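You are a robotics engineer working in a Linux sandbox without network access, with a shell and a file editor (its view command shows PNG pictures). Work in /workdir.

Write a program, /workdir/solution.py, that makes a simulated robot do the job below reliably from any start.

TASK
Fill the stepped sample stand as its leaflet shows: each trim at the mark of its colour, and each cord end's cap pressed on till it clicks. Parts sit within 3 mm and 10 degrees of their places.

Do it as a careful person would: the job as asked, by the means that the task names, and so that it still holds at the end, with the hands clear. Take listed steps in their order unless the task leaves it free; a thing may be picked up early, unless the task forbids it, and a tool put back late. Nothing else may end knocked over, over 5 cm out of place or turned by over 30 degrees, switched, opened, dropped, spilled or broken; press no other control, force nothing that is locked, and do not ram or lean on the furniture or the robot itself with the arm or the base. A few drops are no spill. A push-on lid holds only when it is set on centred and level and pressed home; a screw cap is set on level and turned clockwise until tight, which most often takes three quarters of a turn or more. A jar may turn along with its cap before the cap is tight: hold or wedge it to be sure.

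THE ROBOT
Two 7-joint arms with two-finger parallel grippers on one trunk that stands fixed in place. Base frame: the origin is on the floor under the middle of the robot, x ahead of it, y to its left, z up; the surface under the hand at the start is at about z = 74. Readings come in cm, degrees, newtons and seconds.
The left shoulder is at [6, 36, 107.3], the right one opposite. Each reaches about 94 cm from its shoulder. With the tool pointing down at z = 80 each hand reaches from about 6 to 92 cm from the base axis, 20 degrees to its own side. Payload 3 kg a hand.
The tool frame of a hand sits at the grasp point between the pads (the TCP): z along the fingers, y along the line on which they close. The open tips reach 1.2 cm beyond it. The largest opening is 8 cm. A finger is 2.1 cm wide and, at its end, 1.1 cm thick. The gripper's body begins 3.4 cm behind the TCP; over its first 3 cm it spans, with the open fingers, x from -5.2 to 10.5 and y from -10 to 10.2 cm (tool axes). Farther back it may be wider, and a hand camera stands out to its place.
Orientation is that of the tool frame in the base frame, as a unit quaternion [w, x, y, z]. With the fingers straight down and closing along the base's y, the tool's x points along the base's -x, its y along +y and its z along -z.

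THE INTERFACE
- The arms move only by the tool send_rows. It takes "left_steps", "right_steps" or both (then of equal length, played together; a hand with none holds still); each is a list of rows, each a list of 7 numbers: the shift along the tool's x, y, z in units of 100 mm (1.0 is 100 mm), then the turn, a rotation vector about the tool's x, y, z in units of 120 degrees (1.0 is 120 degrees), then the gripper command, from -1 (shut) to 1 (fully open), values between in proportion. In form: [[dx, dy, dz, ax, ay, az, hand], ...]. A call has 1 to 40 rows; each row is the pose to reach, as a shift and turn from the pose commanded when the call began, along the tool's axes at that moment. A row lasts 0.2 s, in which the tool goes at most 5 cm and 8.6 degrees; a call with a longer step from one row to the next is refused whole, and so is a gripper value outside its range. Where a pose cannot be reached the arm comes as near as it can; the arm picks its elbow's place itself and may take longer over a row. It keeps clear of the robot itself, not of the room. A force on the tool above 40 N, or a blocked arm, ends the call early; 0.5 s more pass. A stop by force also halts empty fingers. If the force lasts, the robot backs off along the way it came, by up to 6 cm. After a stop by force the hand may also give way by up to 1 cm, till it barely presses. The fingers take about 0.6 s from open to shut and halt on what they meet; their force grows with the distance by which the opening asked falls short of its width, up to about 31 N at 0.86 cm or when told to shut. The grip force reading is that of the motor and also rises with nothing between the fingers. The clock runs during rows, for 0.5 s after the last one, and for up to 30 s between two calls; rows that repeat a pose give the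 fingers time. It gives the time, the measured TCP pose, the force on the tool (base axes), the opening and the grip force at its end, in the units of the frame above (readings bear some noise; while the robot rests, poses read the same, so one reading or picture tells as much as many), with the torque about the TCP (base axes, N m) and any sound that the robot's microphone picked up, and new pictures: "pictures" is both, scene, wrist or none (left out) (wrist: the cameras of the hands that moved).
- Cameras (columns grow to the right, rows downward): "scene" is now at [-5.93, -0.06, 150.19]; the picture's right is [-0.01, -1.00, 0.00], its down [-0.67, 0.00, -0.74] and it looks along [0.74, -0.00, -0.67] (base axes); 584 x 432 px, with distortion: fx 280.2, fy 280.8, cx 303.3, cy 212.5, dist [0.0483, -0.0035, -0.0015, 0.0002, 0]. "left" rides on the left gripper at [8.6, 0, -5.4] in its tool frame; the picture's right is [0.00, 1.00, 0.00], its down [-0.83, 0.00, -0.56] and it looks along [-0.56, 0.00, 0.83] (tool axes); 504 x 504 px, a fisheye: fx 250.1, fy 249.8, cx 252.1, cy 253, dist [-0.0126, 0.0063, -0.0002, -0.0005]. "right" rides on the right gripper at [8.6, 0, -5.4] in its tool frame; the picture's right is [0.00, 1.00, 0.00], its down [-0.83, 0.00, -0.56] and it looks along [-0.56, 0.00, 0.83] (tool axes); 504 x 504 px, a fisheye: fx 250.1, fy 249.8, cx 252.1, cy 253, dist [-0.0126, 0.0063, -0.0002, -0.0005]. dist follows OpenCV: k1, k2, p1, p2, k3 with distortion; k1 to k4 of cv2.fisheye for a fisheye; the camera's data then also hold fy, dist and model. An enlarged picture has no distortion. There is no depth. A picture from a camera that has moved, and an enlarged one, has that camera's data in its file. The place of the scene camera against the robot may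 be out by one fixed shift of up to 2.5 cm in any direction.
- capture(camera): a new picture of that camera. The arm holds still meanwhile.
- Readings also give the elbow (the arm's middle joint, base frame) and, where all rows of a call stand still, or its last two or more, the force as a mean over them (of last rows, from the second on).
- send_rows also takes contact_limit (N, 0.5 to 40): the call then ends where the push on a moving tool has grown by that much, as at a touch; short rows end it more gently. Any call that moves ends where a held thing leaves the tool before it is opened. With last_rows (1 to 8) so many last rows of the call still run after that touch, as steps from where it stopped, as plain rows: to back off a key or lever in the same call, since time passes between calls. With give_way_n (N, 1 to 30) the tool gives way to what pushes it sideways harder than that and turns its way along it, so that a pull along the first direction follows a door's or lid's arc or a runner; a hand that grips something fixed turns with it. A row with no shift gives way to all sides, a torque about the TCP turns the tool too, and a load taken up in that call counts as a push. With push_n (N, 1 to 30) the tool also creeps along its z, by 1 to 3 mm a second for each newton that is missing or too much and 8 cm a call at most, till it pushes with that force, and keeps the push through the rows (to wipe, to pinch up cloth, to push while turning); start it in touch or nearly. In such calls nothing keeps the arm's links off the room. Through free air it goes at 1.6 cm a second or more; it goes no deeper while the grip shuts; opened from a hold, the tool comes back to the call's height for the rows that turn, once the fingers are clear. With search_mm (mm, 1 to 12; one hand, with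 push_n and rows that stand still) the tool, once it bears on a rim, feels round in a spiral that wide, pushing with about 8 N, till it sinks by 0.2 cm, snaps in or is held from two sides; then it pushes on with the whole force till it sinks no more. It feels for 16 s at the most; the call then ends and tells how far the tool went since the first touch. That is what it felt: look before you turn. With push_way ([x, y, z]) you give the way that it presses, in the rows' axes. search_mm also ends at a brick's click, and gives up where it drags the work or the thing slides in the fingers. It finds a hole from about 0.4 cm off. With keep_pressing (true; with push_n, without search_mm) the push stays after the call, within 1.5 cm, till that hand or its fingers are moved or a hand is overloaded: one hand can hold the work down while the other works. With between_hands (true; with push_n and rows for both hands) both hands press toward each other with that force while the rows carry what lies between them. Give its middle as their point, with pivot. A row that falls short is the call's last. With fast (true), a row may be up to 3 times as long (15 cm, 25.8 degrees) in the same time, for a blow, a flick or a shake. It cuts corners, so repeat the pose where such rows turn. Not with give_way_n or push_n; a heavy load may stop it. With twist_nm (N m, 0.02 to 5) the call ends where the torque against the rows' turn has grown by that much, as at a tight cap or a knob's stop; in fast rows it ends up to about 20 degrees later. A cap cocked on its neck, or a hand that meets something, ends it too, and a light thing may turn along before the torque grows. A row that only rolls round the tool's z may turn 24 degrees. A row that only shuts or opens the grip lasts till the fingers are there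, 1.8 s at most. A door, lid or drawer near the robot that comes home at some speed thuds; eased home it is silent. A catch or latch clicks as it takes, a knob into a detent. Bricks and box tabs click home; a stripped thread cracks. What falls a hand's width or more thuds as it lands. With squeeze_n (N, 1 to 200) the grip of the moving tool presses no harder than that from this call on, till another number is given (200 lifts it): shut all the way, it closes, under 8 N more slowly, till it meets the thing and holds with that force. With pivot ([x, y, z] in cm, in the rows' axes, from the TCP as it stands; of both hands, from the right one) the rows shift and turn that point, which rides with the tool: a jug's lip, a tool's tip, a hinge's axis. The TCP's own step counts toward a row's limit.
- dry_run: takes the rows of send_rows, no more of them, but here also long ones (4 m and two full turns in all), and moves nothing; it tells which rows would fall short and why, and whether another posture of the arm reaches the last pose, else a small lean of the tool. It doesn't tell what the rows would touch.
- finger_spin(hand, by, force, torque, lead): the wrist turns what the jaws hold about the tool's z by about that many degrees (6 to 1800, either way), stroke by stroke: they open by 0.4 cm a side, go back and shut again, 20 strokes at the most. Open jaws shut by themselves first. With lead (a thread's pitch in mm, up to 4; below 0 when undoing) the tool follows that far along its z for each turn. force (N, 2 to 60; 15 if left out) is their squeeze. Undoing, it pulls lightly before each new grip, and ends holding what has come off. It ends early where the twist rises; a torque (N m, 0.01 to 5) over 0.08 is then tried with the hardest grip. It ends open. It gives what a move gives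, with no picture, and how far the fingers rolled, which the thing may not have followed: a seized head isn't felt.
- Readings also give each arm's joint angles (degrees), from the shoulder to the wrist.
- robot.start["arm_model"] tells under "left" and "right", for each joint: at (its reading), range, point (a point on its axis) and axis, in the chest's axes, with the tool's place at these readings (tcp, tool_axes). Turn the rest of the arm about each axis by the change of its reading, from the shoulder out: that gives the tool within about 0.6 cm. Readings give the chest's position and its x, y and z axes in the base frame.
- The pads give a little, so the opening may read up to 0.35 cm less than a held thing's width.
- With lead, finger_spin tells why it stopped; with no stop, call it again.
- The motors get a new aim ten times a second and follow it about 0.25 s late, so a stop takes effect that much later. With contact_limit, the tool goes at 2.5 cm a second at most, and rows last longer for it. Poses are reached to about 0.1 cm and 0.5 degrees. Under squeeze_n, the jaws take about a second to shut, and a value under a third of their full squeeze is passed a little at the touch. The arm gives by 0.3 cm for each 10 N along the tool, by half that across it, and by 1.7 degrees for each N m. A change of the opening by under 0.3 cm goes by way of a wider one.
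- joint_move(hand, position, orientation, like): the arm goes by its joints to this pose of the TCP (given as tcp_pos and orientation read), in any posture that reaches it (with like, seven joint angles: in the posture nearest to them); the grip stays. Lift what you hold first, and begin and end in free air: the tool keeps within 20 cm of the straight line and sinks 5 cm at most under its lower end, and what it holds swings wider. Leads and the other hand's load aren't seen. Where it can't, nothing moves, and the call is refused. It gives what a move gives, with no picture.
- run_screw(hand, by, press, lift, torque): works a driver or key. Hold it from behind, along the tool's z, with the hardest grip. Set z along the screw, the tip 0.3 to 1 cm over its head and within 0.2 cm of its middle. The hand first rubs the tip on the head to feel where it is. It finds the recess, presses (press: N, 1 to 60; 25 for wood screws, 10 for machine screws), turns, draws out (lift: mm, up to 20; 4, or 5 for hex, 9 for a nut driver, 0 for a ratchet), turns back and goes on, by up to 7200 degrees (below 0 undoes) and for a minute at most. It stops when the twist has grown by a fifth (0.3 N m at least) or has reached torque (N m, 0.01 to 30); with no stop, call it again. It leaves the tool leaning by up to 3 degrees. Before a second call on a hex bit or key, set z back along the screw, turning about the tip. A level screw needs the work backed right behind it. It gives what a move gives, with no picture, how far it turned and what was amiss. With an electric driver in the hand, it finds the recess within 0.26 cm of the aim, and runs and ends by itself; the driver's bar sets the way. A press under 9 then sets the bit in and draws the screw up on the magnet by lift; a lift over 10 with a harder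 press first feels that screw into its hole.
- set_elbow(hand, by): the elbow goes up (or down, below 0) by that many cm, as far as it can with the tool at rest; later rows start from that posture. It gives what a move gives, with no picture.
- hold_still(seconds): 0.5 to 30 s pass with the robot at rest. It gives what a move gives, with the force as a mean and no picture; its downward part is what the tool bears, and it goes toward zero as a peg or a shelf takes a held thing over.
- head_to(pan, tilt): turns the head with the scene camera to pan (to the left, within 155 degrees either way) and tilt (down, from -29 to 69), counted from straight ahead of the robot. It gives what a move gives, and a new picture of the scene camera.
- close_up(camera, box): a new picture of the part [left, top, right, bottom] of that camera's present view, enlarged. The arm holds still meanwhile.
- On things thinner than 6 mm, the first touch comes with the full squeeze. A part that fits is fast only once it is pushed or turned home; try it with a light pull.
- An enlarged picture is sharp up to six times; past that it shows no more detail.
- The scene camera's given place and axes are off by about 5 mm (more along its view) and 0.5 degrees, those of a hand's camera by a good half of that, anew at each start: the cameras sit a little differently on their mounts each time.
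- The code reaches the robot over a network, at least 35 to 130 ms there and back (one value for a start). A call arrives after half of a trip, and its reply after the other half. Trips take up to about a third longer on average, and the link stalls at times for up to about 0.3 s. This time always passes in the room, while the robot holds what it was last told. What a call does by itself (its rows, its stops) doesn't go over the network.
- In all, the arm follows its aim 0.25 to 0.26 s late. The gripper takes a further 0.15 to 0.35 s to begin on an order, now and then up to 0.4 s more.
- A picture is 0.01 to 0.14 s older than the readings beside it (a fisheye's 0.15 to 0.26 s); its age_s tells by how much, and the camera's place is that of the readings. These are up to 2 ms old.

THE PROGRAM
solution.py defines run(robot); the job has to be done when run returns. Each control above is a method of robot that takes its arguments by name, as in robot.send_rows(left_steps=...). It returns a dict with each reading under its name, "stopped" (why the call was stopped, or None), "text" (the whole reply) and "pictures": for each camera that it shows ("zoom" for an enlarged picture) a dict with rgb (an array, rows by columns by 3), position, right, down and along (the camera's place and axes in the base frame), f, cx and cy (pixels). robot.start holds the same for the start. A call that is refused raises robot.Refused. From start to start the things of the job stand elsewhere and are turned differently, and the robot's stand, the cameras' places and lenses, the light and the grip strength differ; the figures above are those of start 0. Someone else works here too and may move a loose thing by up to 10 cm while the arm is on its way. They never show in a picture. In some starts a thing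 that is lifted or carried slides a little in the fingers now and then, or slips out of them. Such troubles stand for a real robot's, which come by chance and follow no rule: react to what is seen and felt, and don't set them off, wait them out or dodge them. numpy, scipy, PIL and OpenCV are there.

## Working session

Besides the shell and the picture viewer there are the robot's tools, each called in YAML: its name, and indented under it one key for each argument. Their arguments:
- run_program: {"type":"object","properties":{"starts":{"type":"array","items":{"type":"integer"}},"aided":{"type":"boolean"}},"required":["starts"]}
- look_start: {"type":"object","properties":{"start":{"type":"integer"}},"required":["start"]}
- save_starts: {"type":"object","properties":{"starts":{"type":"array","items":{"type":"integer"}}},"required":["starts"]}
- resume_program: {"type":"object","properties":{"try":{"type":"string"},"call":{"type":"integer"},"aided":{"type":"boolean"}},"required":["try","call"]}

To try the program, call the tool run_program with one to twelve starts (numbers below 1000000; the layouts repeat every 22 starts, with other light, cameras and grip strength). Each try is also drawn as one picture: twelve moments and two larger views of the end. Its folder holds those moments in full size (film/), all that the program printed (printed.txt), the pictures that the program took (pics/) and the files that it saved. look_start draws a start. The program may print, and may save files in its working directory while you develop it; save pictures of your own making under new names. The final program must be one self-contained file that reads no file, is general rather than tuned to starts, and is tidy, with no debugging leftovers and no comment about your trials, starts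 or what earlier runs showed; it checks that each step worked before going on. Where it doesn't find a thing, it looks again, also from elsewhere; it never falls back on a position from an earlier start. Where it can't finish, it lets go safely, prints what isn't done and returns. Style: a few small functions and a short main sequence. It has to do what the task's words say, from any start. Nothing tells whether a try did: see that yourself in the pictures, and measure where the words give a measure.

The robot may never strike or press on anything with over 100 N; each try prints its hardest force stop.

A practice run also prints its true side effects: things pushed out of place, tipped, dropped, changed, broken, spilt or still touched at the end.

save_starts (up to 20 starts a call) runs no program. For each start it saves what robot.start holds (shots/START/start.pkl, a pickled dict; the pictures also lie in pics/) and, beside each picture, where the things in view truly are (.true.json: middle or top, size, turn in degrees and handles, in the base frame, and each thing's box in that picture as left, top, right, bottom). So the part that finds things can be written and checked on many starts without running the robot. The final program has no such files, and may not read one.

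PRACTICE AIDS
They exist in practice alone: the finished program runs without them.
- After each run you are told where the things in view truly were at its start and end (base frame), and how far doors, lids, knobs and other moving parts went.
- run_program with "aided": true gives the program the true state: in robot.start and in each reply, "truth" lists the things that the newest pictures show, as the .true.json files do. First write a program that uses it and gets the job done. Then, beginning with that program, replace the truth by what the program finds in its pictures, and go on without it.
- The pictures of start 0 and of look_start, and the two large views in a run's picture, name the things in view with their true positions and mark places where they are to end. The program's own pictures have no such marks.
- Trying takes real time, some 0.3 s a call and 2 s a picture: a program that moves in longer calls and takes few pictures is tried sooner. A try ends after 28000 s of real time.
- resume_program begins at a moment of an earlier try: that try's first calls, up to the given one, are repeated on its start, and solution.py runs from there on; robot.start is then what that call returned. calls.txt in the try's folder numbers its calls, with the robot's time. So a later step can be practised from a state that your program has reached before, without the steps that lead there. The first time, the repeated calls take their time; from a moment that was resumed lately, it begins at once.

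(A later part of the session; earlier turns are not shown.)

```bash
cd /workdir && sed -n 470,960p dev/sol.py
```

```text
                break
        else:
            return None
        weights = 1 / (1 + norm(placed(stand, MARKS[list(found)]) - spot, axis=1, keepdims=True) / 8)

        def errors(x):
            return np.r_[(mark_errors(view, stand @ pose(x[:3], turn(0, 0, x[3])), found) * weights).ravel(),
                         x * (0.05, 0.05, 0.2, 0.03)]

        x = least_squares(errors, np.zeros(4), loss="soft_l1", f_scale=0.03).x
        return stand @ pose(x[:3], turn(0, 0, x[3]))


# ---------------------------------------------------------------- the job

def grip_on(part, pitch):
    """The hand's pose on an upright part, with the pads' lowest corner in its middle plane."""
    return tool((0, 0, part.low), 0, pitch) @ pose((1.05, 0, -1.2))


def side_grip(part, pitch):
    """The hand's pose on a part that lies, with the pads' deepest corner nearly through to its far side."""
    angle, edge = np.radians(pitch), 1.05 if pitch > 90 else -1.05
    z = part.waist + np.clip((0.45 if part.flat else 1) * (np.tan(angle) - 1 / np.tan(angle)) / 2, -1.05, 1.05)
    if pitch > 90:
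        z = min(z, part.height - 0.15 - 2.1 * np.sin(angle))
    return tool((part.depth / 2 - 0.1, 0, z), 0, pitch) @ pose((edge, 0, -1.2))


def hand_boxes(width):
    """One half of a hand that is about to close on that width: the finger in three boxes, body, back and camera."""
    a = width / 2
    return np.array([[(-1.05, a, 0.2), (1.05, a + 1.8, 1.2)], [(-1.05, a, -1.2), (1.05, a + 2.4, 0.2)],
                     [(-1.3, a, -3.4), (1.3, a + 3.2, -1.2)], [(-3.2, -1, -12), (3.2, 10.2, -3.3)],
                     [(-5.2, -1, -8.3), (0, 4, -4.5)], [(0, -1, -8), (9.8, 3, -4.85)]])


def clearance(hand, width, points):
    """The least distance between a hand and the points."""
    boxes = hand_boxes(width)
    local = placed(inv(hand), points[norm(points - hand[:3, 3], axis=1) < 14])[:, None]
    local[..., 1] = np.abs(local[..., 1])
    return norm(local - np.clip(local, boxes[:, 0], boxes[:, 1]), axis=-1).min(initial=9)


def headroom(hand, width, stand):
    """The least height of a hand over the table and the steps. The fingertips, which may touch, count as higher."""
    corners = np.vstack([block(*box)[0] for box in hand_boxes(width)])
    corners = placed(hand, np.vstack([corners, corners * (1, -1, 1)]))
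    return (corners[:, 2] - level(stand, corners) + 0.5 * (np.arange(96) % 48 < 16)).min()


class Job:
    def __init__(self, robot):
        self.arms = [Arm(robot, "left"), Arm(robot, "right")]
        self.busy, self.parts, self.colours, self.collars = None, [], [], []

    def use(self, arm):
        if self.busy not in (None, arm):
            self.busy.park()
        self.busy = arm
        return arm

    def read_stand(self):
        inks = []
        for arm in self.arms:
            arm.move(pose((55, 40 * arm.sign, 100), arm.aim[:3, :3]))
        for arm in self.arms[::-1]:
            inks += self.use(arm).calibrate()
        if len({number for number, _ in inks}) < len(MARKS):
            raise Trouble("not all the marks can be read")
        self.colours = [name_colour(np.median([ink for n, ink in inks if n == k], 0)) for k in range(len(MARKS))]
        self.parts = list_parts(self.colours)

    def follow_stand(self, arm, view, spot):
        """Keeps up with the stand, which is loose, and with what is on it; gives its pose as the view has it."""
        stand = arm.see_stand(view, spot)
        if stand is None:
            return arm.stand
        shift = raised(stand, arm.stand[2, 3] - stand[2, 3]) @ inv(arm.stand)
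        for other in self.arms:
            other.stand = shift @ other.stand
        for part in self.parts:
            if part.on_stand:
                part.pose = shift @ part.pose
        return stand

    def mishap(self, part, trouble):
        """Notes what went wrong with a part, and drops the places of the loose ones near it, which may have moved."""
        print(f"{part}: {trouble}")
        part.upset, part.on_stand, part.done = True, False, False
        for other in self.parts:
            if not other.on_stand and norm(other.whereabouts - part.whereabouts) < 25:
                other.pose = None

    # ------------------------------------------------------------ finding parts

    def masks(self, arm, view, part):
        """Where a view shows the part's colour, and where that tells something: not on its like that is known."""
        known = [placed(arm.stand, mark + block((-0.7, -1.3, 0), (0.7, 1.3, 0)))
                 for mark, colour in zip(MARKS, self.colours) if colour == part.colour]
        known += [view.fingers] * (part.colour == "black")
        for other in self.parts:
            if other is not part and other.pose is not None and other.colour == part.colour:
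                known.append(placed(other.pose, other.shape * (1.15, 1.15, 1.05)))
            if part.colour == "black" and other.kind != "cap":
                known.append(placed(arm.stand @ other.home, other.holder()[None] * (1.35, 1.07, 1.15)))
        return view, view.likeness(part.colour), 1 - view.silhouette(*known)

    def support(self, arm, views, spot):
        """The height on which a thing at that spot rests, and whether that is a board's."""
        z, t = level(arm.stand, spot), np.linspace(0, 2 * np.pi, 40)
        around = np.c_[spot[0] + 1.8 * np.cos(t), spot[1] + 1.8 * np.sin(t), z + BOARD_HEIGHT + 0 * t][None]
        wooden = z < TABLE_Z + 1 and np.mean([view.sample(around, view.likeness("wood")) for view in views]) > 0.3
        return z + BOARD_HEIGHT * wooden, wooden

    def spots(self, arm, views, part, centre, reach):
        """The middles of the patches on which all views agree that they have the part's colour."""
        axes = [np.arange(c - r, min(c + r, 95), 0.2) for c, r in zip(centre, reach)]
        grid = np.stack(np.meshgrid(*axes, TABLE_Z + np.arange(0.1, 8.5, 0.25), indexing="ij"), -1)
        votes = [view.sample(grid.reshape(len(grid), -1, 3), seen * care)
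                 for view, seen, care in (self.masks(arm, view, part) for view in views)]
        labels = ndimage.label(np.min(votes, 0).reshape(grid.shape[:3]) > 0.5, np.ones((3, 3, 3)))[0]
        sizes = np.bincount(labels.ravel())
        return [grid[labels == k].mean(0) for k in np.argsort(-sizes) if 30 < sizes[k] < 14000 and k]

    def match(self, arm, views, part, spot):
        """The upright pose in which the part best explains the patch at a spot: (score, pose, depth in a collar)."""
        crops = [self.masks(arm, view.crop(spot, part.width / 2 + 1.5), part) for view in views]
        z, wooden = self.support(arm, views, spot)
        part.sunk = 0.6 if wooden and part.kind not in ("cap", "bead") else 0.0
        ray = spot - np.mean([view.eye for view in views], 0)
        spot = spot + ray * (z + (part.sunk + part.height) / 2 - spot[2]) / ray[2]
        guesses = [pose((*spot[:2], z), turn(0, 0, yaw)) for yaw in (range(-90, 90, 12) if part.flat else [0])]
        start = max(guesses, key=lambda guess: overlap(crops, placed(guess, part.showing())))
        frame, score = fit(crops, part.showing(), start, (1, 1, 0, 0, 0, 20 * part.flat), (6, 2))
        if not part.flat:  # a bell and its cap differ more in height than in outline
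            score -= np.clip(abs(height_error(crops, placed(frame, part.showing())) - 0.2) - 0.35, 0, 1) / 2
        return score, frame, part.sunk

    def match_any_way(self, arm, views, part, spot):
        """As `match`, but the part may also have fallen over."""
        upright = self.match(arm, views, part, spot)
        crops = [self.masks(arm, view.crop(spot, part.width / 2 + 1.5), part) for view in views]
        frame, score = fit_fallen(crops, part, spot)
        return upright if upright[0] > score - 0.04 else (score, frame, 0.0)

    def vacant(self, spot):
        return all(norm(placed(part.pose, part.middle) - spot) > 1.45 for part in self.parts if part.pose is not None)

    def note(self, matches):
        """Takes the good matches for the parts' poses: first those that bear out a former place, then the best."""
        for part, score, frame, sunk in sorted(matches, key=lambda m: (norm(m[2][:2, 3] - m[0].whereabouts) > 0.5, -m[1])):
            if score > 0.65 and part.pose is None and self.vacant(placed(frame, part.middle)):
                part.pose, part.sunk, part.whereabouts = frame, sunk, frame[:2, 3]
                part.fallen = max(other[2, 2] for other in part.alike(frame)) < 0.87

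    def inspect(self, arm, wanted, spot):
        """Looks closely at a spot from three sides, for the wanted part or a missing one of its colour."""
        views = []
        for offset in ((-11, -12), (-5, 0), (-11, 12)):
            arm.travel(tool((*spot[:2] + offset, TABLE_Z + 12), 0, 40), TABLE_Z + 12, rest=2)
            views.append(arm.zoom(arm.look(), spot, wanted.width / 2 + 2.5))
        for spot in self.spots(arm, views, wanted, spot, (4, 4))[:1]:
            self.note([(part, *self.match_any_way(arm, views, part, spot)) for part in self.parts
                       if part.pose is None and part.colour == wanted.colour])

    def survey(self, wanted, centre, back):
        """Looks round a spot from two sides for all parts whose place is not known, and harder for the wanted one."""
        arm, views = self.use(self.arms[int(centre[1] < 0)]), []
        for aside in (-6, 6):
            arm.travel(tool((centre[0] - back, centre[1] + aside, TABLE_Z + 17), 0, 35), TABLE_Z + 14, opening=8, rest=2)
            views.append(arm.look())
        spots = {part: self.spots(arm, views, part, centre, (19, 14)) for part in self.parts if part.pose is None}
        self.note([(part, *self.match(arm, views, part, spot)) for part in spots if not part.upset for spot in spots[part]])
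        hunches = [(self.match_any_way(arm, views, wanted, spot)[0], spot) for spot in spots[wanted][:6]
                   if wanted.pose is None and self.vacant(spot)]
        for score, spot in sorted(hunches, key=lambda hunch: -hunch[0]):
            if score > 0.45 and wanted.pose is None:
                self.inspect(arm, wanted, spot)

    def find(self, part):
        """Searches the table for a part, outwards from where it was last; then once more, from other viewpoints."""
        for back in (9, 3):
            for centre in sorted(LOOKOUTS, key=lambda centre: norm(centre - part.whereabouts)):
                with suppress(Trouble):
                    self.survey(part, centre, back)
                if part.pose is not None:
                    return
        print(f"{part}: it is not to be seen")
        part.tries = TRIES

    def close_look(self, arm, view, part, guess, slack):
        centre, radius = placed(guess, part.showing().mean((0, 1))), part.width / 2 + 1.3
        crop = arm.zoom(view, centre, radius).crop(centre, radius)
        return fit([self.masks(arm, crop, part)], part.showing(), guess, slack)

    # ------------------------------------------------------------ planning

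    def obstacles(self, arm, part):
        """Points on the steps and the other parts; for the low grips on a fallen part also on collars and pins."""
        x, y = np.meshgrid(np.arange(STEP_EDGES[1], STEP_EDGES[3], 0.8), np.linspace(-1, 1, 37) * STAND_HALF_WIDTH)
        points = [placed(arm.stand, np.c_[x.ravel(), y.ravel(), STEP_HEIGHT * (1 + (x.ravel() > STEP_EDGES[2]))])]
        for other in self.parts:
            own_bell = part.kind == "cap" and other.kind == "bell" and other.colour == part.colour and other.done
            if other is not part and other.pose is not None and (part.fallen or not own_bell):
                points += [placed(other.pose, other.shape * (1, narrow, 1)).reshape(-1, 3)
                           for narrow in ((1, 0.5, 0) if other.flat else (1,))]
            if part.fallen and other.kind != "cap":
                points.append(placed(arm.stand @ other.home, other.holder()))
        return np.vstack(points + (self.collars if part.fallen else []))

    def merit(self, arm, part, frame, grip, points):
        """How well a grip suits the hand with the part in that pose: 1 is ample, under 0 too tight."""
        hand = frame @ grip
        reach, twist = arm.spare_reach(hand), abs(heading(hand @ spun(180)))
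        if reach < 0 or hand[2, 2] > -0.4 or twist > 95 and not part.fallen:
            return -np.inf
        board = placed(frame, part.shape)[..., 2].min() - level(arm.stand, placed(frame, part.middle))
        room = min(clearance(hand, part.width, points),
                   headroom(hand, part.width, arm.stand) - np.clip(board, 0, BOARD_HEIGHT))
        awkward = 0 if part.fallen else twist / 500 + max(twist - 46, 0) / 50
        return min(reach / 1.5, (room - 0.1) / 0.5, 1) - awkward - 0.4 * sum(norm(hand - bad) < 0.6 for bad in part.bad_grips)

    def plan(self, part, start, seats, grips):
        """The best way from a pose to one of the seats, given in the stand's frame: (merit, arm, grip, start, seat)."""
        options = []
        for arm in self.arms:
            points = self.obstacles(arm, part)
            for grip, cost in grips:
                (first, source), (second, goal) = (
                    max(((self.merit(arm, part, frame, grip, points), frame) for frame in frames),
                        key=lambda option: round(option[0], 3), default=(-np.inf, start))
                    for frames in (part.alike(start), [arm.stand @ seat for seat in seats]))
                merit = min(first, second) - cost - abs(start[1, 3] - 30 * arm.sign) / 1000
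                options.append((merit, arm, grip, source, inv(arm.stand) @ goal))
        return max(options, key=lambda option: option[0])

    def route(self, part):
        """The next move of an upright part: home, or into a free slot from which the other hand can take it home."""
        grips = [(grip_on(part, pitch), abs(pitch - 25) / 200) for pitch in range(16, 54, 2)]
        options = [self.plan(part, part.pose, part.alike(part.home), grips)]
        if options[0][0] < 0 and part.flat:
            for other in self.parts:
                slot = self.arms[0].stand @ other.home
                if other.flat and other is not part and other.width >= part.width and self.vacant(placed(slot, part.middle)):
                    merit, *way = self.plan(part, part.pose, [other.home], grips)
                    merit = min(merit, self.plan(part, slot, [part.home], grips)[0]) - (other.width - part.width) / 10
                    options.append((merit, *way))
        return max(options, key=lambda option: option[0])

    def rescue_route(self, part):
        """The next move of a fallen part: onto its foot at the edge of a step, past which the hand can hang down;
        or else to where it lies just right for that, on the table with its top towards the robot."""
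        arm, points = self.arms[0], self.obstacles(self.arms[0], part)
        perches = [pose((STEP_EDGES[step] + (0.35 if part.flat else 0.85), y, step * STEP_HEIGHT))
                   for step in (1, 0, 2) for y in sorted(range(-10, 11, 2), key=abs)]
        perches = [perch for perch in perches if clearance(arm.stand @ perch @ grip_on(part, 42), part.width, points) > 0.4]
        upright = self.plan(part, part.pose, perches, [(side_grip(part, 59), 0)])
        if upright[0] > 0.05:
            return upright
        beds = [pose((x, y, part.depth / 2 - STEP_HEIGHT), turn(0, 0, 180) @ turn(0, 90, 0))
                for x in (-7, -10, -13) for y in sorted(range(-12, 13, 2), key=abs)]
        beds = [bed for bed in beds if clearance(arm.stand @ bed @ side_grip(part, 59), part.width, points) > 0.7
                and norm(points - placed(arm.stand @ bed, part.middle), axis=1).min() > 3]
        beds += [bed @ pose((-0.6, 0, 0), turn(0, 15, 0)) for bed in beds if not part.flat]
        grips = [(side_grip(part, pitch) @ spun(roll), abs(pitch - 90) / 200) for pitch in (59, 70, 90, 110, 125, 134)
                 for roll in (0, 180)]
        return self.plan(part, part.pose, beds, grips)

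    def safe_height(self, arm, part, target, below):
        """The TCP's height for going to a target with something that reaches `below` it."""
        points = self.obstacles(arm, part)
        line = np.linspace(arm.aim[:2, 3], target[:2, 3], 25)
        near = norm(points[:, None, :2] - line, axis=-1).min(1) < (14 if part.fallen else 7)
        return points[near, 2].max(initial=TABLE_Z + 4) + 1.0 + below + 2 * part.fallen

    # ------------------------------------------------------------ moving parts

    def pick(self, arm, part, grip):
        """Takes the part; gives its pose in the hand."""
        for _ in range(3):
            hover = raised(part.pose @ grip, HOVER)
            arm.travel(hover, self.safe_height(arm, part, hover, 3), opening=part.width + 1.2, rest=2)
            guess = part.pose
            part.pose, score = self.close_look(arm, arm.look(), part, guess, (1, 1, 0, 0, 0, 20 * part.flat))
            if score < 0.45:
                raise Trouble("it is no longer where it was")
            if norm(part.pose[:3, 3] - guess[:3, 3]) < 0.5:
                break
        target = part.pose @ grip
        arm.move(raised(target, HOVER - 0.3), rest=0)
        reached = arm.ease(raised(target, 0.7), 7) and arm.ease(target, 4)
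        if arm.pose[2, 3] < target[2, 3] + (0.6 if part.fallen and not part.flat else 0.3):
            arm.move(raised(arm.aim, 0 if reached else 0.06), opening=0, rest=2)
        if abs(arm.gap - part.width) > 0.35:
            self.let_go(arm, part)
            raise Trouble("the fingers did not get round it")
        if part.sunk and not part.on_stand:
            self.collars.append(placed(part.pose, np.minimum(part.holder(), (9, 9, part.sunk))))
        part.sunk, part.on_stand, held = 0.0, False, inv(arm.pose) @ part.pose
        arm.move(raised(arm.aim, 1.2), step=0.15, rest=0)
        return held

    def let_go(self, arm, part):
        arm.grip(part.width + 0.9)
        arm.move(raised(arm.aim, HOVER), step=1.5)

    def carry(self, arm, part, held, frame):
        """Brings the held part to a pose."""
        target = frame @ inv(held)
        if arm.holds(part):
            arm.travel(target, self.safe_height(arm, part, target, target[2, 3] - frame[2, 3] + 0.5), rest=2)
        if not arm.holds(part):
            raise Trouble("it slipped out")

    def line_up(self, arm, part, held, seat, sag=0.01):
        """Looks at the held part and the stand together; gives the part's pose in the hand, and that of the seat."""
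        aside = np.copysign(STAND_HALF_WIDTH + 3, seat[1, 3]) - seat[1, 3] if part.colour == "black" else 0
        self.carry(arm, part, held, arm.stand @ pose((0 if part.flat else -3, aside, part.entry + 1.3)) @ seat)
        view = arm.look()
        goal = self.follow_stand(arm, view, placed(arm.stand, seat[:3, 3])) @ seat
        frame, score = self.close_look(arm, view, part, arm.pose @ held, (0.3, 0.05, sag, 1, 4 if part.flat else 1, 1))
        return (inv(arm.pose) @ frame if score > 0.6 else held), goal

    def feel_foot(self, arm, part, held, seat):
        """Touches the mark before a seat with the held part; gives its pose in the hand, put right in height."""
        ground = arm.stand @ pose((-2.2, 0, 0)) @ seat
        self.carry(arm, part, held, raised(ground, 1.8))
        if not arm.touch_down(0.8, 3.0):
            return held
        frame = arm.pose @ held
        return inv(arm.pose) @ raised(frame, ground[2, 3] - frame[2, 3])

    def lower(self, arm, part, target):
        """Lowers the held part to a pose of the hand, feeling round if it lands on a rim; tells whether it is in."""
        def home():
            return "snap" in arm.heard if part.kind == "cap" else arm.pose[2, 3] - target[2, 3] < 0.2

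        arm.heard, down = "", (target[:3, :3].T @ (0, 0, -1)).tolist()
        arm.move(raised(target, part.entry + 1.3), step=1.5, rest=0)
        if arm.ease(raised(target, part.entry + 0.45), 6):
            arm.move(raised(target, part.entry + 0.15), raised(target, -1.4), step=0.09, rest=0,
                     contact_limit=14 if part.kind == "cap" else 6)
        if not arm.holds(part):
            raise Trouble("it slipped out")
        if not home():
            arm.move(arm.aim, rest=2, push_n=20 if part.kind == "cap" else 12, search_mm=3.5, push_way=down)
        return home()

    def insert(self, arm, part, held, seat):
        """Carries the held part to a seat and puts it in, aiming anew each time that it stays out."""
        for attempt in range(6):
            if attempt and part.kind != "cap":
                held = self.feel_foot(arm, part, held, seat)
            held, goal = self.line_up(arm, part, held, seat, 0.2 if attempt and part.kind == "cap" else 0.01)
            if self.lower(arm, part, goal @ inv(held)):
                return
            arm.move(raised(goal @ inv(held), part.entry + 1.3), step=0.2, rest=0)
        raise Trouble("it does not go in")

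    def set_down(self, arm, part, held, seat):
        """Carries the held part to a free place, and down till it rests there."""
        held, goal = self.line_up(arm, part, held, seat) if seat[2, 2] > 0.9 else (held, arm.stand @ seat)
        self.carry(arm, part, held, raised(goal, 1.5))
        arm.touch_down(0.8, 2.5)

    def put_back(self, arm, part, held, source):
        """Brings the held part to rest where it came from or, failing that, where the hand is."""
        with suppress(Trouble):
            self.carry(arm, part, held, raised(source, 2))
        arm.touch_down(0.5, arm.aim[2, 3] - TABLE_Z)

    def check(self, arm, part, seat):
        """Looks whether the part stands in a seat."""
        goal = arm.stand @ seat
        arm.travel(tool(goal[:3, 3] + (-12, 0, 7), 0, 30), goal[2, 3] + 6, rest=2)
        view = arm.look()
        goal = self.follow_stand(arm, view, goal[:3, 3]) @ seat
        part.sunk = 0.0 if part.kind == "bead" else part.entry
        frame, score = self.close_look(arm, view, part, goal, (1, 1, 0, 0, 0, 10 * part.flat))
        if score < 0.45 or norm(frame[:3, 3] - goal[:3, 3]) > 0.5:
            raise Trouble("it did not stay in its place")
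        part.pose, part.on_stand, part.done = goal, True, norm(seat[:3, 3] - part.home[:3, 3]) < 0.1
        part.whereabouts = goal[:2, 3]

    def shift(self, part):
        """One move of a part. Where it was left is looked at afterwards."""
        merit, arm, grip, source, seat = self.rescue_route(part) if part.fallen else self.route(part)
        if merit < -0.7:
            raise Trouble("no hand can get at it")
        part.pose = source
        part.bad_grips.append(source @ grip)
        held = self.pick(self.use(arm), part, grip)
        part.bad_grips.pop()
        try:
            (self.set_down if part.fallen else self.insert)(arm, part, held, seat)
        except Trouble:
            if arm.holds(part):
                self.put_back(arm, part, held, part.pose)
            raise
        finally:
            self.let_go(arm, part)
        if part.fallen:
            part.pose, part.upset, part.whereabouts = None, True, arm.aim[:2, 3]
        else:
            self.check(arm, part, seat)

    # ------------------------------------------------------------ the steps

    def fill(self, kind):
        """Puts in all the parts of a kind: first any that is astray on the stand, then from the nearest on."""
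        def waiting():
            return [part for number, part in enumerate(self.parts) if part.kind == kind and not part.done
                    and part.tries < TRIES and (kind != "cap" or self.parts[number - 3].done)]

        def order(part):
            return level(self.arms[0].stand, part.pose[:3, 3]) < TABLE_Z + 1, part.tries, part.pose[0, 3]

        while waiting():
            lost = [part for part in self.parts if part.pose is None and part.tries < TRIES]
            if lost:
                self.find(lost[0])
                continue
            part = min(waiting(), key=order)
            part.tries += 1
            try:
                self.shift(part)
            except Trouble as trouble:
                self.mishap(part, trouble)

    def look_over(self):
        """Looks whether all that was put in is still in its place; what is not gets some more tries."""
        for number, part in enumerate(self.parts):
            capped = part.kind == "bell" and self.parts[number + 3].done
            try:
                if part.done and not capped:
                    self.check(self.busy, part, part.home)
            except Trouble as trouble:
                self.mishap(part, trouble)
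            part.tries = TRIES // 2

    def undone(self):
        return [str(part) for part in self.parts if not part.done]


def run(robot):
    job = Job(robot)
    try:
        job.read_stand()
    except Trouble as trouble:
        print(f"Nothing is put in, as the stand cannot be read: {trouble}")
    for _ in range(2):
        if job.undone():
            for kind in ("D-ring", "slider", "bell", "cap", "bead"):
                job.fill(kind)
            job.look_over()
    with suppress(Trouble):
        job.busy.park()
    if job.undone():
        print("Not in place:", ", ".join(job.undone()))
```

```bash
cd /workdir && cat dev/dbg.py dev/exp4.py dev/rs.sh dev/mk.sh dev/ed.py dev/offl.py; ls runs/022_start7 runs/022_start7/film
```

```text
# ================= DEBUG =================
import pickle as _pk, time as _time, traceback as _tb, functools as _ft
_LOGF=None; _N=[0]; _TILES=[]; _REC=[]; _T=[0.0]; _TRUTH=[None]; _DRY=['']
def _log(*a):
    global _LOGF
    if _LOGF is None: _LOGF=open('dbg.txt','w')
    print('#%d'%_N[0],*a,file=_LOGF,flush=True)
np.set_printoptions(precision=2,suppress=True,linewidth=200)
class _Proxy:
    def __init__(s,r): s.r=r; s.start=r.start; s.Refused=r.Refused
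    def __getattr__(s,n):
        f=getattr(s.r,n)
        def g(**k):
            r=f(**k); _N[0]+=1; _T[0]=r.get('t',_T[0])
            if r.get('truth'): _TRUTH[0]=r['truth']
            if n=='dry_run': _DRY[0]=r['text'].replace('\n',' '); return r
            h=[l for l in r['text'].splitlines() if l.startswith('heard')]
            if r.get('stopped') or h:
                side='left' if 'left_steps' in k else 'right'
                _log('   stop',side,(r.get('stopped') or '').replace('the force on the tool','F').replace('the commanded pose','cmd').replace('changed by as much as was asked; cmd now lies on the row\'s line, as far along as the tool got','limit')[11:130],h,np.array(r[side+'_tcp_pos']),'F',np.array(r[side+'_ft_force']),'gap',r[side+'_finger_gap'])
            return r
        return g
def _tile(crop,seen,care,pieces,text):
    im=np.uint8(np.clip(crop.rgb,0,255)); m=np.uint8(np.dstack([seen*255,seen*255,np.maximum(seen*255,(1-care)*150)])*np.where(care>0.5,1,.6)[...,None])
    cs=cv2.findContours(np.uint8(crop.silhouette(pieces)>.5),cv2.RETR_LIST,cv2.CHAIN_APPROX_NONE)[0]; cv2.drawContours(m,cs,-1,(255,0,255))
    t=cv2.resize(np.hstack([im,m]),(280,140),interpolation=cv2.INTER_AREA); cv2.putText(t,text,(2,11),0,.38,(0,255,255)); _TILES.append(t)
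_fit=fit; _LAST=[None]
def fit(crops,shape,start,slack,*a):
    r=_fit(crops,shape,start,slack,*a); _LAST[0]=(crops,shape,start,slack,r); return r
def _wrap(cls,name,after):
    f=getattr(cls,name)
    def g(s,*a,**k):
        try: r=f(s,*a,**k)
        except Trouble as e: _log(name,'TROUBLE',e); raise
        after(s,r,*a,**k); return r
    setattr(cls,name,g)
def _cl(s,r,arm,view,part,guess,slack,*a,**k):
    crops,shape,start,_,_=_LAST[0]; D=inv(guess)@r[0]; tag='held' if arm.opening==0 else 'look'
    _log('  ',tag,part,'sc %.2f'%r[1],'d',D[:3,3],rotvec(D).round(1),'at',r[0][:3,3],'gap',arm.gap)
    _tile(*crops[0],placed(r[0],shape),'%d %s %s %.2f'%(_N[0],tag,part.kind,r[1]))
    c=crops[0][0]; z=_ZOOM[0]; tr=min(_TRUTH[0],key=lambda t:norm(t['centre']-placed(r[0],np.array([0,0,part.shape[...,2].max()/2])))) if _TRUTH[0] else None
    if tr: _log('     true',np.array(tr['centre'])-placed(r[0],np.array([0,0,part.shape[...,2].max()/2])),'tilt',tr['tilt'],'yaw',tr['yaw']+90)
    _REC.append(dict(n=_N[0],tag=tag,kind=part.kind,colour=part.colour,pic={**z.picture,'rgb':cv2.imencode('.png',z.picture['rgb'])[1]},mount=arm.mount,balance=arm.balance,gap=arm.gap,shape=shape,guess=guess,slack=slack,fit=r,tool=arm.pose,stand=arm.stand,local=_LOCAL[0],truth=tr,side=arm.side,
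       others=[(p.kind,p.colour,p.pose) for p in s.parts if p is not part],index=s.parts.index(part),colours=s.colours,sunk=part.sunk))
_ZOOM=[None]; _LOCAL=[None]
_wrap(Arm,'zoom',lambda s,r,*a:_ZOOM.__setitem__(0,r))
_wrap(Job,'close_look',_cl)
_wrap(Arm,'calibrate',lambda s,r:_log('cal',s.side,s.mount,s.stand[:3,3],'%.2f'%heading(s.stand)))
def _ss(s,r,v,spot):
    if r is None: _log('   stand NOT SEEN'); _LOCAL[0]=s.stand; return
    _log('   stand',r[:3,3]-s.stand[:3,3],'%.2f'%heading(r),len(see_marks(v,r))); _LOCAL[0]=r
_wrap(Arm,'see_stand',_ss)
_wrap(Job,'lower',lambda s,r,arm,p,T:_log('   LOWER',p,r,arm.pose[:3,3]-T[:3,3],'F',np.array(arm.reply[arm.side+'_ft_force']),arm.heard,[l[-22:] for l in arm.reply['text'].splitlines() if 'first touch' in l],_J(arm)))
_wrap(Job,'feel_foot',lambda s,r,arm,p,held,seat:_log('   FOOT',(arm.pose@r)[:3,3]-(arm.pose@held)[:3,3]))
_wrap(Job,'survey',lambda s,r,w,c,b:_log('survey',w,c,b,'t',_T[0]))
def _tru(p,F):
    if not _TRUTH[0]: return None
    c=placed(F,p.middle); L=[t for t in _TRUTH[0] if p.kind.lower() in t['name']]
    return min(L,key=lambda t:norm(t['centre']-c)) if L else None
def _desc(p,F):
    t=_tru(p,F); c=placed(F,p.middle)
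    return '%s tilt %.0f az %.0f hd %.0f'%(c,np.degrees(np.arccos(np.clip(F[2,2],-1,1))),np.degrees(np.arctan2(F[1,2],F[0,2])),heading(F))+(' | true-fit %s tilt %s yaw %s'%(np.array(t['centre'])-c,t['tilt'],t['yaw']) if t else '')
_note=Job.note
def _n(s,M):
    was={m[0] for m in M if m[0].pose is None}; _note(s,M)
    for p,score,F,sunk in M:
        if p in was and p.pose is F: _log('   noted',p,'%.2f'%score,_desc(p,F),'sunk',sunk,'FALLEN'*int(p.fallen))
        elif score>0.55: _log('   unnoted',p,'%.2f'%score,F[:3,3])
Job.note=_n
_INS=[]
def _maw(s,r,arm,views,p,spot):
    _log('   anyway',len(views),p,'%.2f'%r[0],_desc(p,r[1]),'sunk',r[2])
    crops=[s.masks(arm,v.crop(spot,p.width/2+1.5),p) for v in views]
    if len(views)==3:
        for c in crops: _tile(*c,placed(r[1],np.maximum(p.shape,[-9,-9,r[2]])),'%d insp %s %.2f'%(_N[0],p.kind,r[0]))
    _INS.append(dict(n=_N[0],index=s.parts.index(p),colours=s.colours,spot=spot,r=r,truth=_tru(p,r[1]),stand=arm.stand,mount=arm.mount,balance=arm.balance,side=arm.side,poses=[q.pose for q in s.parts],
        views=[({**v.picture,'rgb':cv2.imencode('.png',v.picture['rgb'])[1]},v.fingers) for v in views]))
    _pk.dump(_INS,open('ins.pkl','wb'))
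_wrap(Job,'match_any_way',_maw)
def _rt(tag):
    return lambda s,r,p:_log(tag,p,'%.2f'%r[0],r[1].side,'pitch %.0f'%np.degrees(np.arctan2(r[2][0,2],-r[2][2,2])),'cam %+d'%np.sign(-r[2][1,1]),'from',r[3][:3,3],'%.0f'%heading(r[3]@r[2]@spun(180)),'to',r[4][:3,3],'%.0f'%heading(r[4]),'t',_T[0])
_wrap(Job,'route',_rt('route')); _wrap(Job,'rescue_route',_rt('rescue'))
_wrap(Job,'shift',lambda s,r,p:None)
_wrap(Arm,'unwind',lambda s,r,T:_log('   UNWIND',s.side,T[:3,3],'%.0f'%heading(T@spun(180)),'->',s.pose[:3,3],_J(s)))
_wrap(Arm,'go_over',lambda s,r,T,h,o:None if r else _log('   no go',s.side,s.pose[:3,3],T[:3,3],'turn %.0f'%norm(rotvec(inv(s.aim)@T)),_J(s),_DRY[0][-260:] if norm(rotvec(inv(s.aim)@T))<=75 else ''))
_wrap(Arm,'touch_down',lambda s,r,*a:_log('   touch',r,s.pose[:3,3]))
_wrap(Job,'set_down',lambda s,r,arm,p,held,seat:_log('   SETDOWN',p,_desc(p,arm.pose@held)))
_wrap(Arm,'move',lambda s,r,*a,**k:_log('   grip',s.gap,s.pose[:3,3],'F',np.array(s.reply[s.side+'_ft_force']),_J(s)) if k.get('opening')==0 else None)
_J=lambda s:np.int32(s.reply[s.side+'_joint angles'])
_send=Arm.send
def _s(s,path,options):
    r=_send(s,path,options); e=inv(path[-1])@s.pose
    if options: _log('   guard',r,s.pose[:3,3]-path[-1][:3,3]) if r else None
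    elif r and (norm(e[:3,3])>0.8 or norm(rotvec(e))>1.5): _log('   OFF',s.side,s.pose[:3,3]-path[-1][:3,3],rotvec(e),_J(s),[l for l in s.reply['text'].splitlines() if 'reach' in l])
    return r
Arm.send=_s
_TR=[0]; _MAXTR=8
class _Abort(BaseException): pass
def _ti(s,*a):
    Exception.__init__(s,*a); _TR[0]+=1
    if _TR[0]>_MAXTR: _log('ABORT at',*a); raise _Abort()
Trouble.__init__=_ti
_run=run
def run(robot):
    t=_time.time()
    try: _run(_Proxy(robot))
    except _Abort: print('abort')
    except Exception: _log(_tb.format_exc()); print('EXC',_tb.format_exc()[-300:])
    _log('NOTE',[(t['name'],t['centre'],t['yaw'],t['tilt']) for t in _TRUTH[0] or [] if t['tilt']>8]) if _TR[0] else None
    _log('end t',_T[0],'real %.0f'%(_time.time()-t))
    _pk.dump(_REC,open('rec.pkl','wb'))
    for k in range(0,len(_TILES),30):
        T=_TILES[k:k+30]; T+=[T[0]*0]*(-len(T)%5)
        cv2.imwrite('tiles%d.jpg'%(k//30),np.vstack([np.hstack(T[i:i+5]) for i in range(0,len(T),5)])[...,::-1])

import os
_st=int(os.path.basename(os.getcwd()).split('start')[-1]) if 'start' in os.getcwd() else 0
_rng=np.random.default_rng(_st+int(os.path.basename(os.getcwd())[:3]) *100 if 'start' in os.getcwd() else 0)
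_MAXTR=14; _pick=Job.pick; _dropped=set()
def _dp(s,arm,part,grip):
    held=_pick(s,arm,part,grip)
    if part in _DROP:
        _DROP.remove(part); h=_rng.uniform(2,6); d=_rng.normal(0,0.9,2)
        T=pose((*d,h))@arm.aim; L=arm.aim@held; T=T@held@pose(rotation=turn(0,_rng.choice([-1,1])*_rng.uniform(14,24),0))@inv(held)
        arm.move(pose((*d*0.5,h*0.5))@arm.aim,rest=0); arm.move(T,opening=part.width+1,rest=2); arm.grip(0); _log('DROP',part,'%.1f'%h,d)
    return held
Job.pick=_dp
_GROUPS=[(0,2),(4,5),(7,8,13),(10,11,14),(1,3),(0,6),(9,12,15)]
def _drops(robot):
    global _DROP
    job=Job(robot); job.read_stand(); G=_GROUPS[_st%len(_GROUPS)]
    _DROP=[job.parts[k] for k in G]
    keep=set(G)|{k-3 for k in G if 10<=k<13}
    for kind in ("D-ring","slider","bell","cap","bead"):
        for k,p in enumerate(job.parts):
            if k not in keep: p.kind_=p.kind
        _fill(job,kind,keep)
    job.busy.park(); print('undone',[str(job.parts[k]) for k in keep if not job.parts[k].done])
def _fill(job,kind,keep):
    import inspect as I
    def waiting(): return [p for n,p in enumerate(job.parts) if n in keep and p.kind==kind and not p.done and p.tries<TRIES and (kind!='cap' or job.parts[n-3].done)]
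    while waiting():
        flat=waiting()[0].flat
        lost=[p for p in job.parts if p.pose is None and p.tries<TRIES and (p.flat==flat or p.kind=='bead')]
        if lost: job.find(lost[0]); continue
        part=min(waiting(),key=lambda p:(level(job.arms[0].stand,p.pose[:3,3])<75,p.tries,p.pose[0,3])); part.tries+=1
        try: job.shift(part)
        except Trouble as t: job.mishap(part,t)
_run=_drops
for d in "$@"; do echo "== $d"; grep -h "DROP\|anyway 3\|rescue\|SETDOWN\|TROUBLE\|no go.*reach\|Traceback\|OFF.*reach\|end t" $d/dbg.txt | grep -v "^#[0-9]* shift TROUBLE it slipped" | sed 's/  */ /g; s/\[ /[/g; s/ \]/]/g' | cut -c1-${W:-150}; done
cd /workdir; cat dev/sol.py dev/dbg.py > solution.py; python3 -c "import solution"
class Ed:
    def __init__(s,f='/workdir/dev/sol.py'): s.f=f; s.t=open(f).read()
    def rep(s,a,b):
        assert s.t.count(a)==1,(s.t.count(a),a); s.t=s.t.replace(a,b)
    def between(s,a,b,new):
        assert s.t.count(a)==1,(s.t.count(a),a); i=s.t.index(a); j=s.t.index(b,i+1) if b else len(s.t); s.t=s.t[:i]+new+s.t[j:]
    def save(s): open(s.f,'w').write(s.t)
import sys; sys.path.insert(0,'/workdir/dev')
import sol; from sol import *
import pickle,glob,types
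np.set_printoptions(precision=2,suppress=True,linewidth=200)
def load(pat):
    for f in sorted(glob.glob(pat+'/rec.pkl')):
        for r in pickle.load(open(f,'rb')): r['run']=f.split('/')[-2]; yield r
def scene(r):
    job=Job.__new__(Job); job.colours=r['colours']; job.parts=list_parts(r['colours']); part=job.parts[r['index']]; part.sunk=r['sunk']
    for p,o in zip([p for p in job.parts if p is not part],r['others']): p.pose=o[2]
    arm=Arm.__new__(Arm); arm.side=r['side']; arm.mount=r['mount']; arm.balance=r['balance']; arm.stand=r['stand']
    q=Rotation.from_matrix(r['tool'][:3,:3]).as_quat(); arm.reply={arm.side+'_tcp_pos':r['tool'][:3,3],arm.side+'_orientation':[q[3],*q[:3]],arm.side+'_finger_gap':r['gap']}
    view=arm.view({**r['pic'],'rgb':cv2.imdecode(r['pic']['rgb'],1)}); return job,arm,part,view
import json
def picture(f):
    d=json.load(open(f[:-4]+'.json')); d=dict(d.get('camera',d)); d['rgb']=cv2.imread(f)[...,::-1].copy(); return d
runs/022_start7:
calls.txt
dbg.txt
film
film.png
ins.pkl
pics
printed.txt
rec.pkl
solution.py
tiles0.jpg
tiles1.jpg
tiles2.jpg
tiles3.jpg
tiles4.jpg

runs/022_start7/film:
00_0s.png
01_41s.png
02_92s.png
03_147s.png
04_211s.png
05_296s.png
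06_486s.png
07_669s.png
08_840s.png
09_981s.png
10_1222s.png
11_1416s.png
```

```bash
cd /workdir && W=170 sh dev/rs.sh runs/022_start7 | head -90
```

```text
== runs/022_start7
#54 DROP black D-ring 4.6 [0.24 1.71]
#74 anyway 3 black D-ring 0.54 [85.7 13.66 77.06] tilt 163 az -9 hd -0 | true-fit [-0.8 14.44 -0.66] tilt 0 yaw -73.0 sunk 0.0
#86 anyway 3 black D-ring 0.28 [52.8 25.94 74.89] tilt 119 az 69 hd 151 | true-fit [15. 4.96 1.71] tilt 0 yaw -73.0 sunk 0.0
#104 anyway 3 black D-ring 0.61 [85.46 9.19 77.59] tilt 165 az 13 hd 1 | true-fit [-0.56 18.91 -1.19] tilt 0 yaw -73.0 sunk 0.0
#116 anyway 3 black D-ring 0.61 [79.89 9.15 75.87] tilt 165 az 23 hd 1 | true-fit [-7.69 16.65 -0.77] tilt 90 yaw -9.0 sunk 0.0
#134 anyway 3 black D-ring 0.54 [85.3 12.86 78.09] tilt 127 az -53 hd -27 | true-fit [-0.4 15.24 -1.69] tilt 0 yaw -73.0 sunk 0.0
#152 anyway 3 black D-ring 0.54 [85.51 6.35 77.41] tilt 168 az -6 hd -0 | true-fit [-0.61 21.75 -1.01] tilt 0 yaw -73.0 sunk 0.0
#170 anyway 3 black D-ring 0.10 [51.8 8. 73.94] tilt 52 az -32 hd -6 | true-fit [20.4 17.8 1.16] tilt 90 yaw -9.0 sunk 0.0
#177 no go left [61.11 56.06 91.1] [62. 44. 96.] turn 15 [-46 27 17 109 -144 -17 -64] left hand would fall short: row 2, 3 (row 2: joint 5, 6 at its end (1 is at the shou
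#199 anyway 3 black D-ring 0.55 [85.44 -2.13 77.22] tilt 166 az -14 hd -1 | true-fit [-0.54 30.23 -0.82] tilt 0 yaw -73.0 sunk 0.0
#211 anyway 3 black D-ring 0.58 [79.69 -7.93 75.97] tilt 160 az 46 hd 6 | true-fit [-7.49 33.73 -0.87] tilt 90 yaw -9.0 sunk 0.0
#229 anyway 3 black D-ring 0.61 [79.76 -4.71 75.78] tilt 166 az -4 hd -0 | true-fit [-7.56 30.51 -0.68] tilt 90 yaw -9.0 sunk 0.0
#241 anyway 3 black D-ring 0.59 [85.36 -4.98 77.49] tilt 164 az -10 hd -1 | true-fit [-0.46 33.08 -1.09] tilt 0 yaw -73.0 sunk 0.0
#253 anyway 3 black D-ring 0.10 [51.35 -4.25 75.69] tilt 136 az 111 hd 111 | true-fit [20.85 30.05 -0.59] tilt 90 yaw -9.0 sunk 0.0
#265 anyway 3 black D-ring 0.17 [51.41 -16.87 75.1] tilt 0 az 0 hd 107 | true-fit [20.79 42.67 0.] tilt 90 yaw -9.0 sunk 0.0
#280 no go right [77.54 -13.57 85.97] [71.55 -1.65 86.] turn 0 [47 69 -57 64 -117 -32 -10] right hand would fall short: row 2 (row 2: joint 5, 6 at its end (1 is at the s
#281 OFF right [5.53 0. -2.7] [0.19 0.13 -0.18] [36 57 -31 56 -163 -32 16] ['right hand out of reach, approached as far as the arm can: row 3 (row 3: joint 5, 6 at its en
#286 anyway 3 black D-ring 0.52 [85.28 -10.37 77.76] tilt 19 az 163 hd -1 | true-fit [-0.38 38.47 -1.36] tilt 0 yaw -73.0 sunk 0.0
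#298 anyway 3 black D-ring 0.49 [48.61 -18.67 78.36] tilt 47 az -135 hd -157 | true-fit [23.59 44.47 -3.26] tilt 90 yaw -9.0 sunk 0.0
#316 anyway 3 black D-ring 0.52 [85.69 -11.5 76.72] tilt 165 az -10 hd 2 | true-fit [-0.79 39.6 -0.32] tilt 0 yaw -73.0 sunk 0.0
#334 anyway 3 black D-ring 0.37 [57.86 -53.12 77.37] tilt 126 az 90 hd 92 | true-fit [14.34 78.92 -2.27] tilt 90 yaw -9.0 sunk 0.0
#354 anyway 3 black D-ring 0.86 [72.2 25.75 75.08] tilt 88 az 81 hd 81 | true-fit [0. 0.05 0.02] tilt 90 yaw -9.0 sunk 0.0
#366 DROP blue D-ring 3.6 [0.63 0.9]
#386 anyway 3 black D-ring 0.86 [72.2 25.74 75.03] tilt 88 az 81 hd 81 | true-fit [-0. 0.06 0.07] tilt 90 yaw -9.0 sunk 0.0
#404 anyway 3 blue D-ring 0.86 [83.43 28.01 75.61] tilt 106 az -163 hd -163 | true-fit [0.07 0.09 -0.01] tilt 108 yaw -73.0 sunk 0.0
#410 rescue black D-ring -0.21 left pitch 90 cam +1 from [72. 24.49 74.98] 81 to [-7. 2. -1.35] 180 t 575.2
#421 shift TROUBLE the fingers did not get round it
#441 anyway 3 black D-ring 0.84 [72.2 25.77 75.08] tilt 88 az 81 hd 81 | true-fit [0.1 0.03 0.02] tilt 90 yaw -9.0 sunk 0.0
#459 anyway 3 blue D-ring 0.86 [83.44 28. 75.62] tilt 106 az -163 hd -163 | true-fit [0.06 0.1 -0.02] tilt 108 yaw -73.0 sunk 0.0
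#465 rescue blue D-ring 0.34 left pitch 90 cam -1 from [84.85 28.43 76.06] 17 to [-7. 2. -1.35] 180 t 663.1
#474 shift TROUBLE the fingers did not get round it
#492 anyway 3 black D-ring 0.86 [72.21 25.74 75.09] tilt 88 az 81 hd 81 | true-fit [0.09 0.06 0.01] tilt 90 yaw -9.0 sunk 0.0
#510 anyway 3 blue D-ring 0.86 [83.45 28. 75.62] tilt 106 az -163 hd -163 | true-fit [0.05 0.1 -0.02] tilt 108 yaw -73.0 sunk 0.0
#516 rescue black D-ring -0.21 left pitch 90 cam -1 from [72.01 24.49 75.04] -99 to [-7. 2. -1.35] 180 t 739.8
#527 shift TROUBLE the fingers did not get round it
#547 anyway 3 black D-ring 0.86 [72.21 25.74 75.06] tilt 88 az 81 hd 81 | true-fit [0.09 0.06 0.04] tilt 90 yaw -9.0 sunk 0.0
#565 anyway 3 blue D-ring 0.86 [83.46 27.99 75.59] tilt 106 az -163 hd -163 | true-fit [0.04 0.11 0.01] tilt 108 yaw -73.0 sunk 0.0
#571 rescue blue D-ring 0.26 left pitch 110 cam +1 from [84.87 28.42 76.01] -163 to [-7. 2. -1.35] 180 t 831.9
#582 shift TROUBLE the fingers did not get round it
#602 anyway 3 black D-ring 0.86 [72.21 25.75 75.05] tilt 88 az 81 hd 81 | true-fit [0.09 0.05 0.05] tilt 90 yaw -9.0 sunk 0.0
#620 anyway 3 blue D-ring 0.86 [83.44 28.01 75.61] tilt 106 az -163 hd -163 | true-fit [0.06 0.09 -0.01] tilt 108 yaw -73.0 sunk 0.0
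#626 rescue black D-ring -0.36 left pitch 59 cam +1 from [72.01 24.49 75.01] 81 to [-7. 2. -1.35] 180 t 919.5
#637 shift TROUBLE the fingers did not get round it
#657 anyway 3 black D-ring 0.86 [72.21 25.75 75.08] tilt 88 az 81 hd 81 | true-fit [0.09 0.05 0.02] tilt 90 yaw -9.0 sunk 0.0
#675 anyway 3 blue D-ring 0.86 [83.43 28.01 75.6] tilt 106 az -163 hd -163 | true-fit [0.07 0.09 0.] tilt 108 yaw -73.0 sunk 0.0
#681 rescue blue D-ring -0.11 left pitch 90 cam +1 from [84.84 28.44 76.03] -163 to [-7. 2. -1.35] 180 t 1004.5
#695 SETDOWN blue D-ring [66.38 3.79 74.29] tilt 90 az -180 hd -180 | true-fit [0.02 0.01 0.01] tilt 92 yaw -91.0
#717 anyway 3 blue D-ring 0.90 [66.35 3.77 74.24] tilt 90 az 178 hd 178 | true-fit [0.05 0.03 -0.04] tilt 90 yaw -91.0 sunk 0.0
#717 rescue blue D-ring 0.28 left pitch 59 cam +1 from [67.88 3.72 74.23] 178 to [10.8 0. 3.2] 0 t 1058.9
#737 SETDOWN blue D-ring [85.75 1.7 80.51] tilt 2 az -3 hd -0 | true-fit [-0.05 -0. -0.21] tilt 2 yaw 90.0
#757 anyway 3 blue D-ring 0.89 [85.62 1.64 80.26] tilt 0 az 0 hd -0 | true-fit [0.08 0.06 0.04] tilt 0 yaw 90.0 sunk 0.0
#781 rescue black D-ring -0.36 left pitch 59 cam -1 from [72. 24.49 75.03] -99 to [-7. 2. -1.35] 180 t 1160.5
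#794 shift TROUBLE the fingers did not get round it
#814 anyway 3 black D-ring 0.86 [72.21 25.74 75.07] tilt 88 az 81 hd 81 | true-fit [0.09 -0.04 0.03] tilt 90 yaw -9.0 sunk 0.0
#820 rescue black D-ring -0.38 left pitch 125 cam +1 from [72.01 24.48 75.02] 81 to [-13. 0. -1.35] 180 t 1239.8
#831 shift TROUBLE the fingers did not get round it
#851 anyway 3 black D-ring 0.86 [72.23 25.7 75.05] tilt 88 az 81 hd 81 | true-fit [0.07 0. 0.05] tilt 90 yaw -9.0 sunk 0.0
#857 rescue black D-ring -0.61 left pitch 90 cam +1 from [72.03 24.44 75.01] 81 to [-7. 2. -1.35] 180 t 1311.8
#868 shift TROUBLE the fingers did not get round it
#888 anyway 3 black D-ring 0.86 [72.22 25.7 75.07] tilt 88 az 81 hd 81 | true-fit [0.08 0. 0.03] tilt 90 yaw -9.0 sunk 0.0
#894 rescue black D-ring -0.61 left pitch 90 cam -1 from [72.02 24.44 75.02] -99 to [-7. 2. -1.35] 180 t 1382.2
#905 shift TROUBLE the fingers did not get round it
#909 end t 1415.6 real 1995
```

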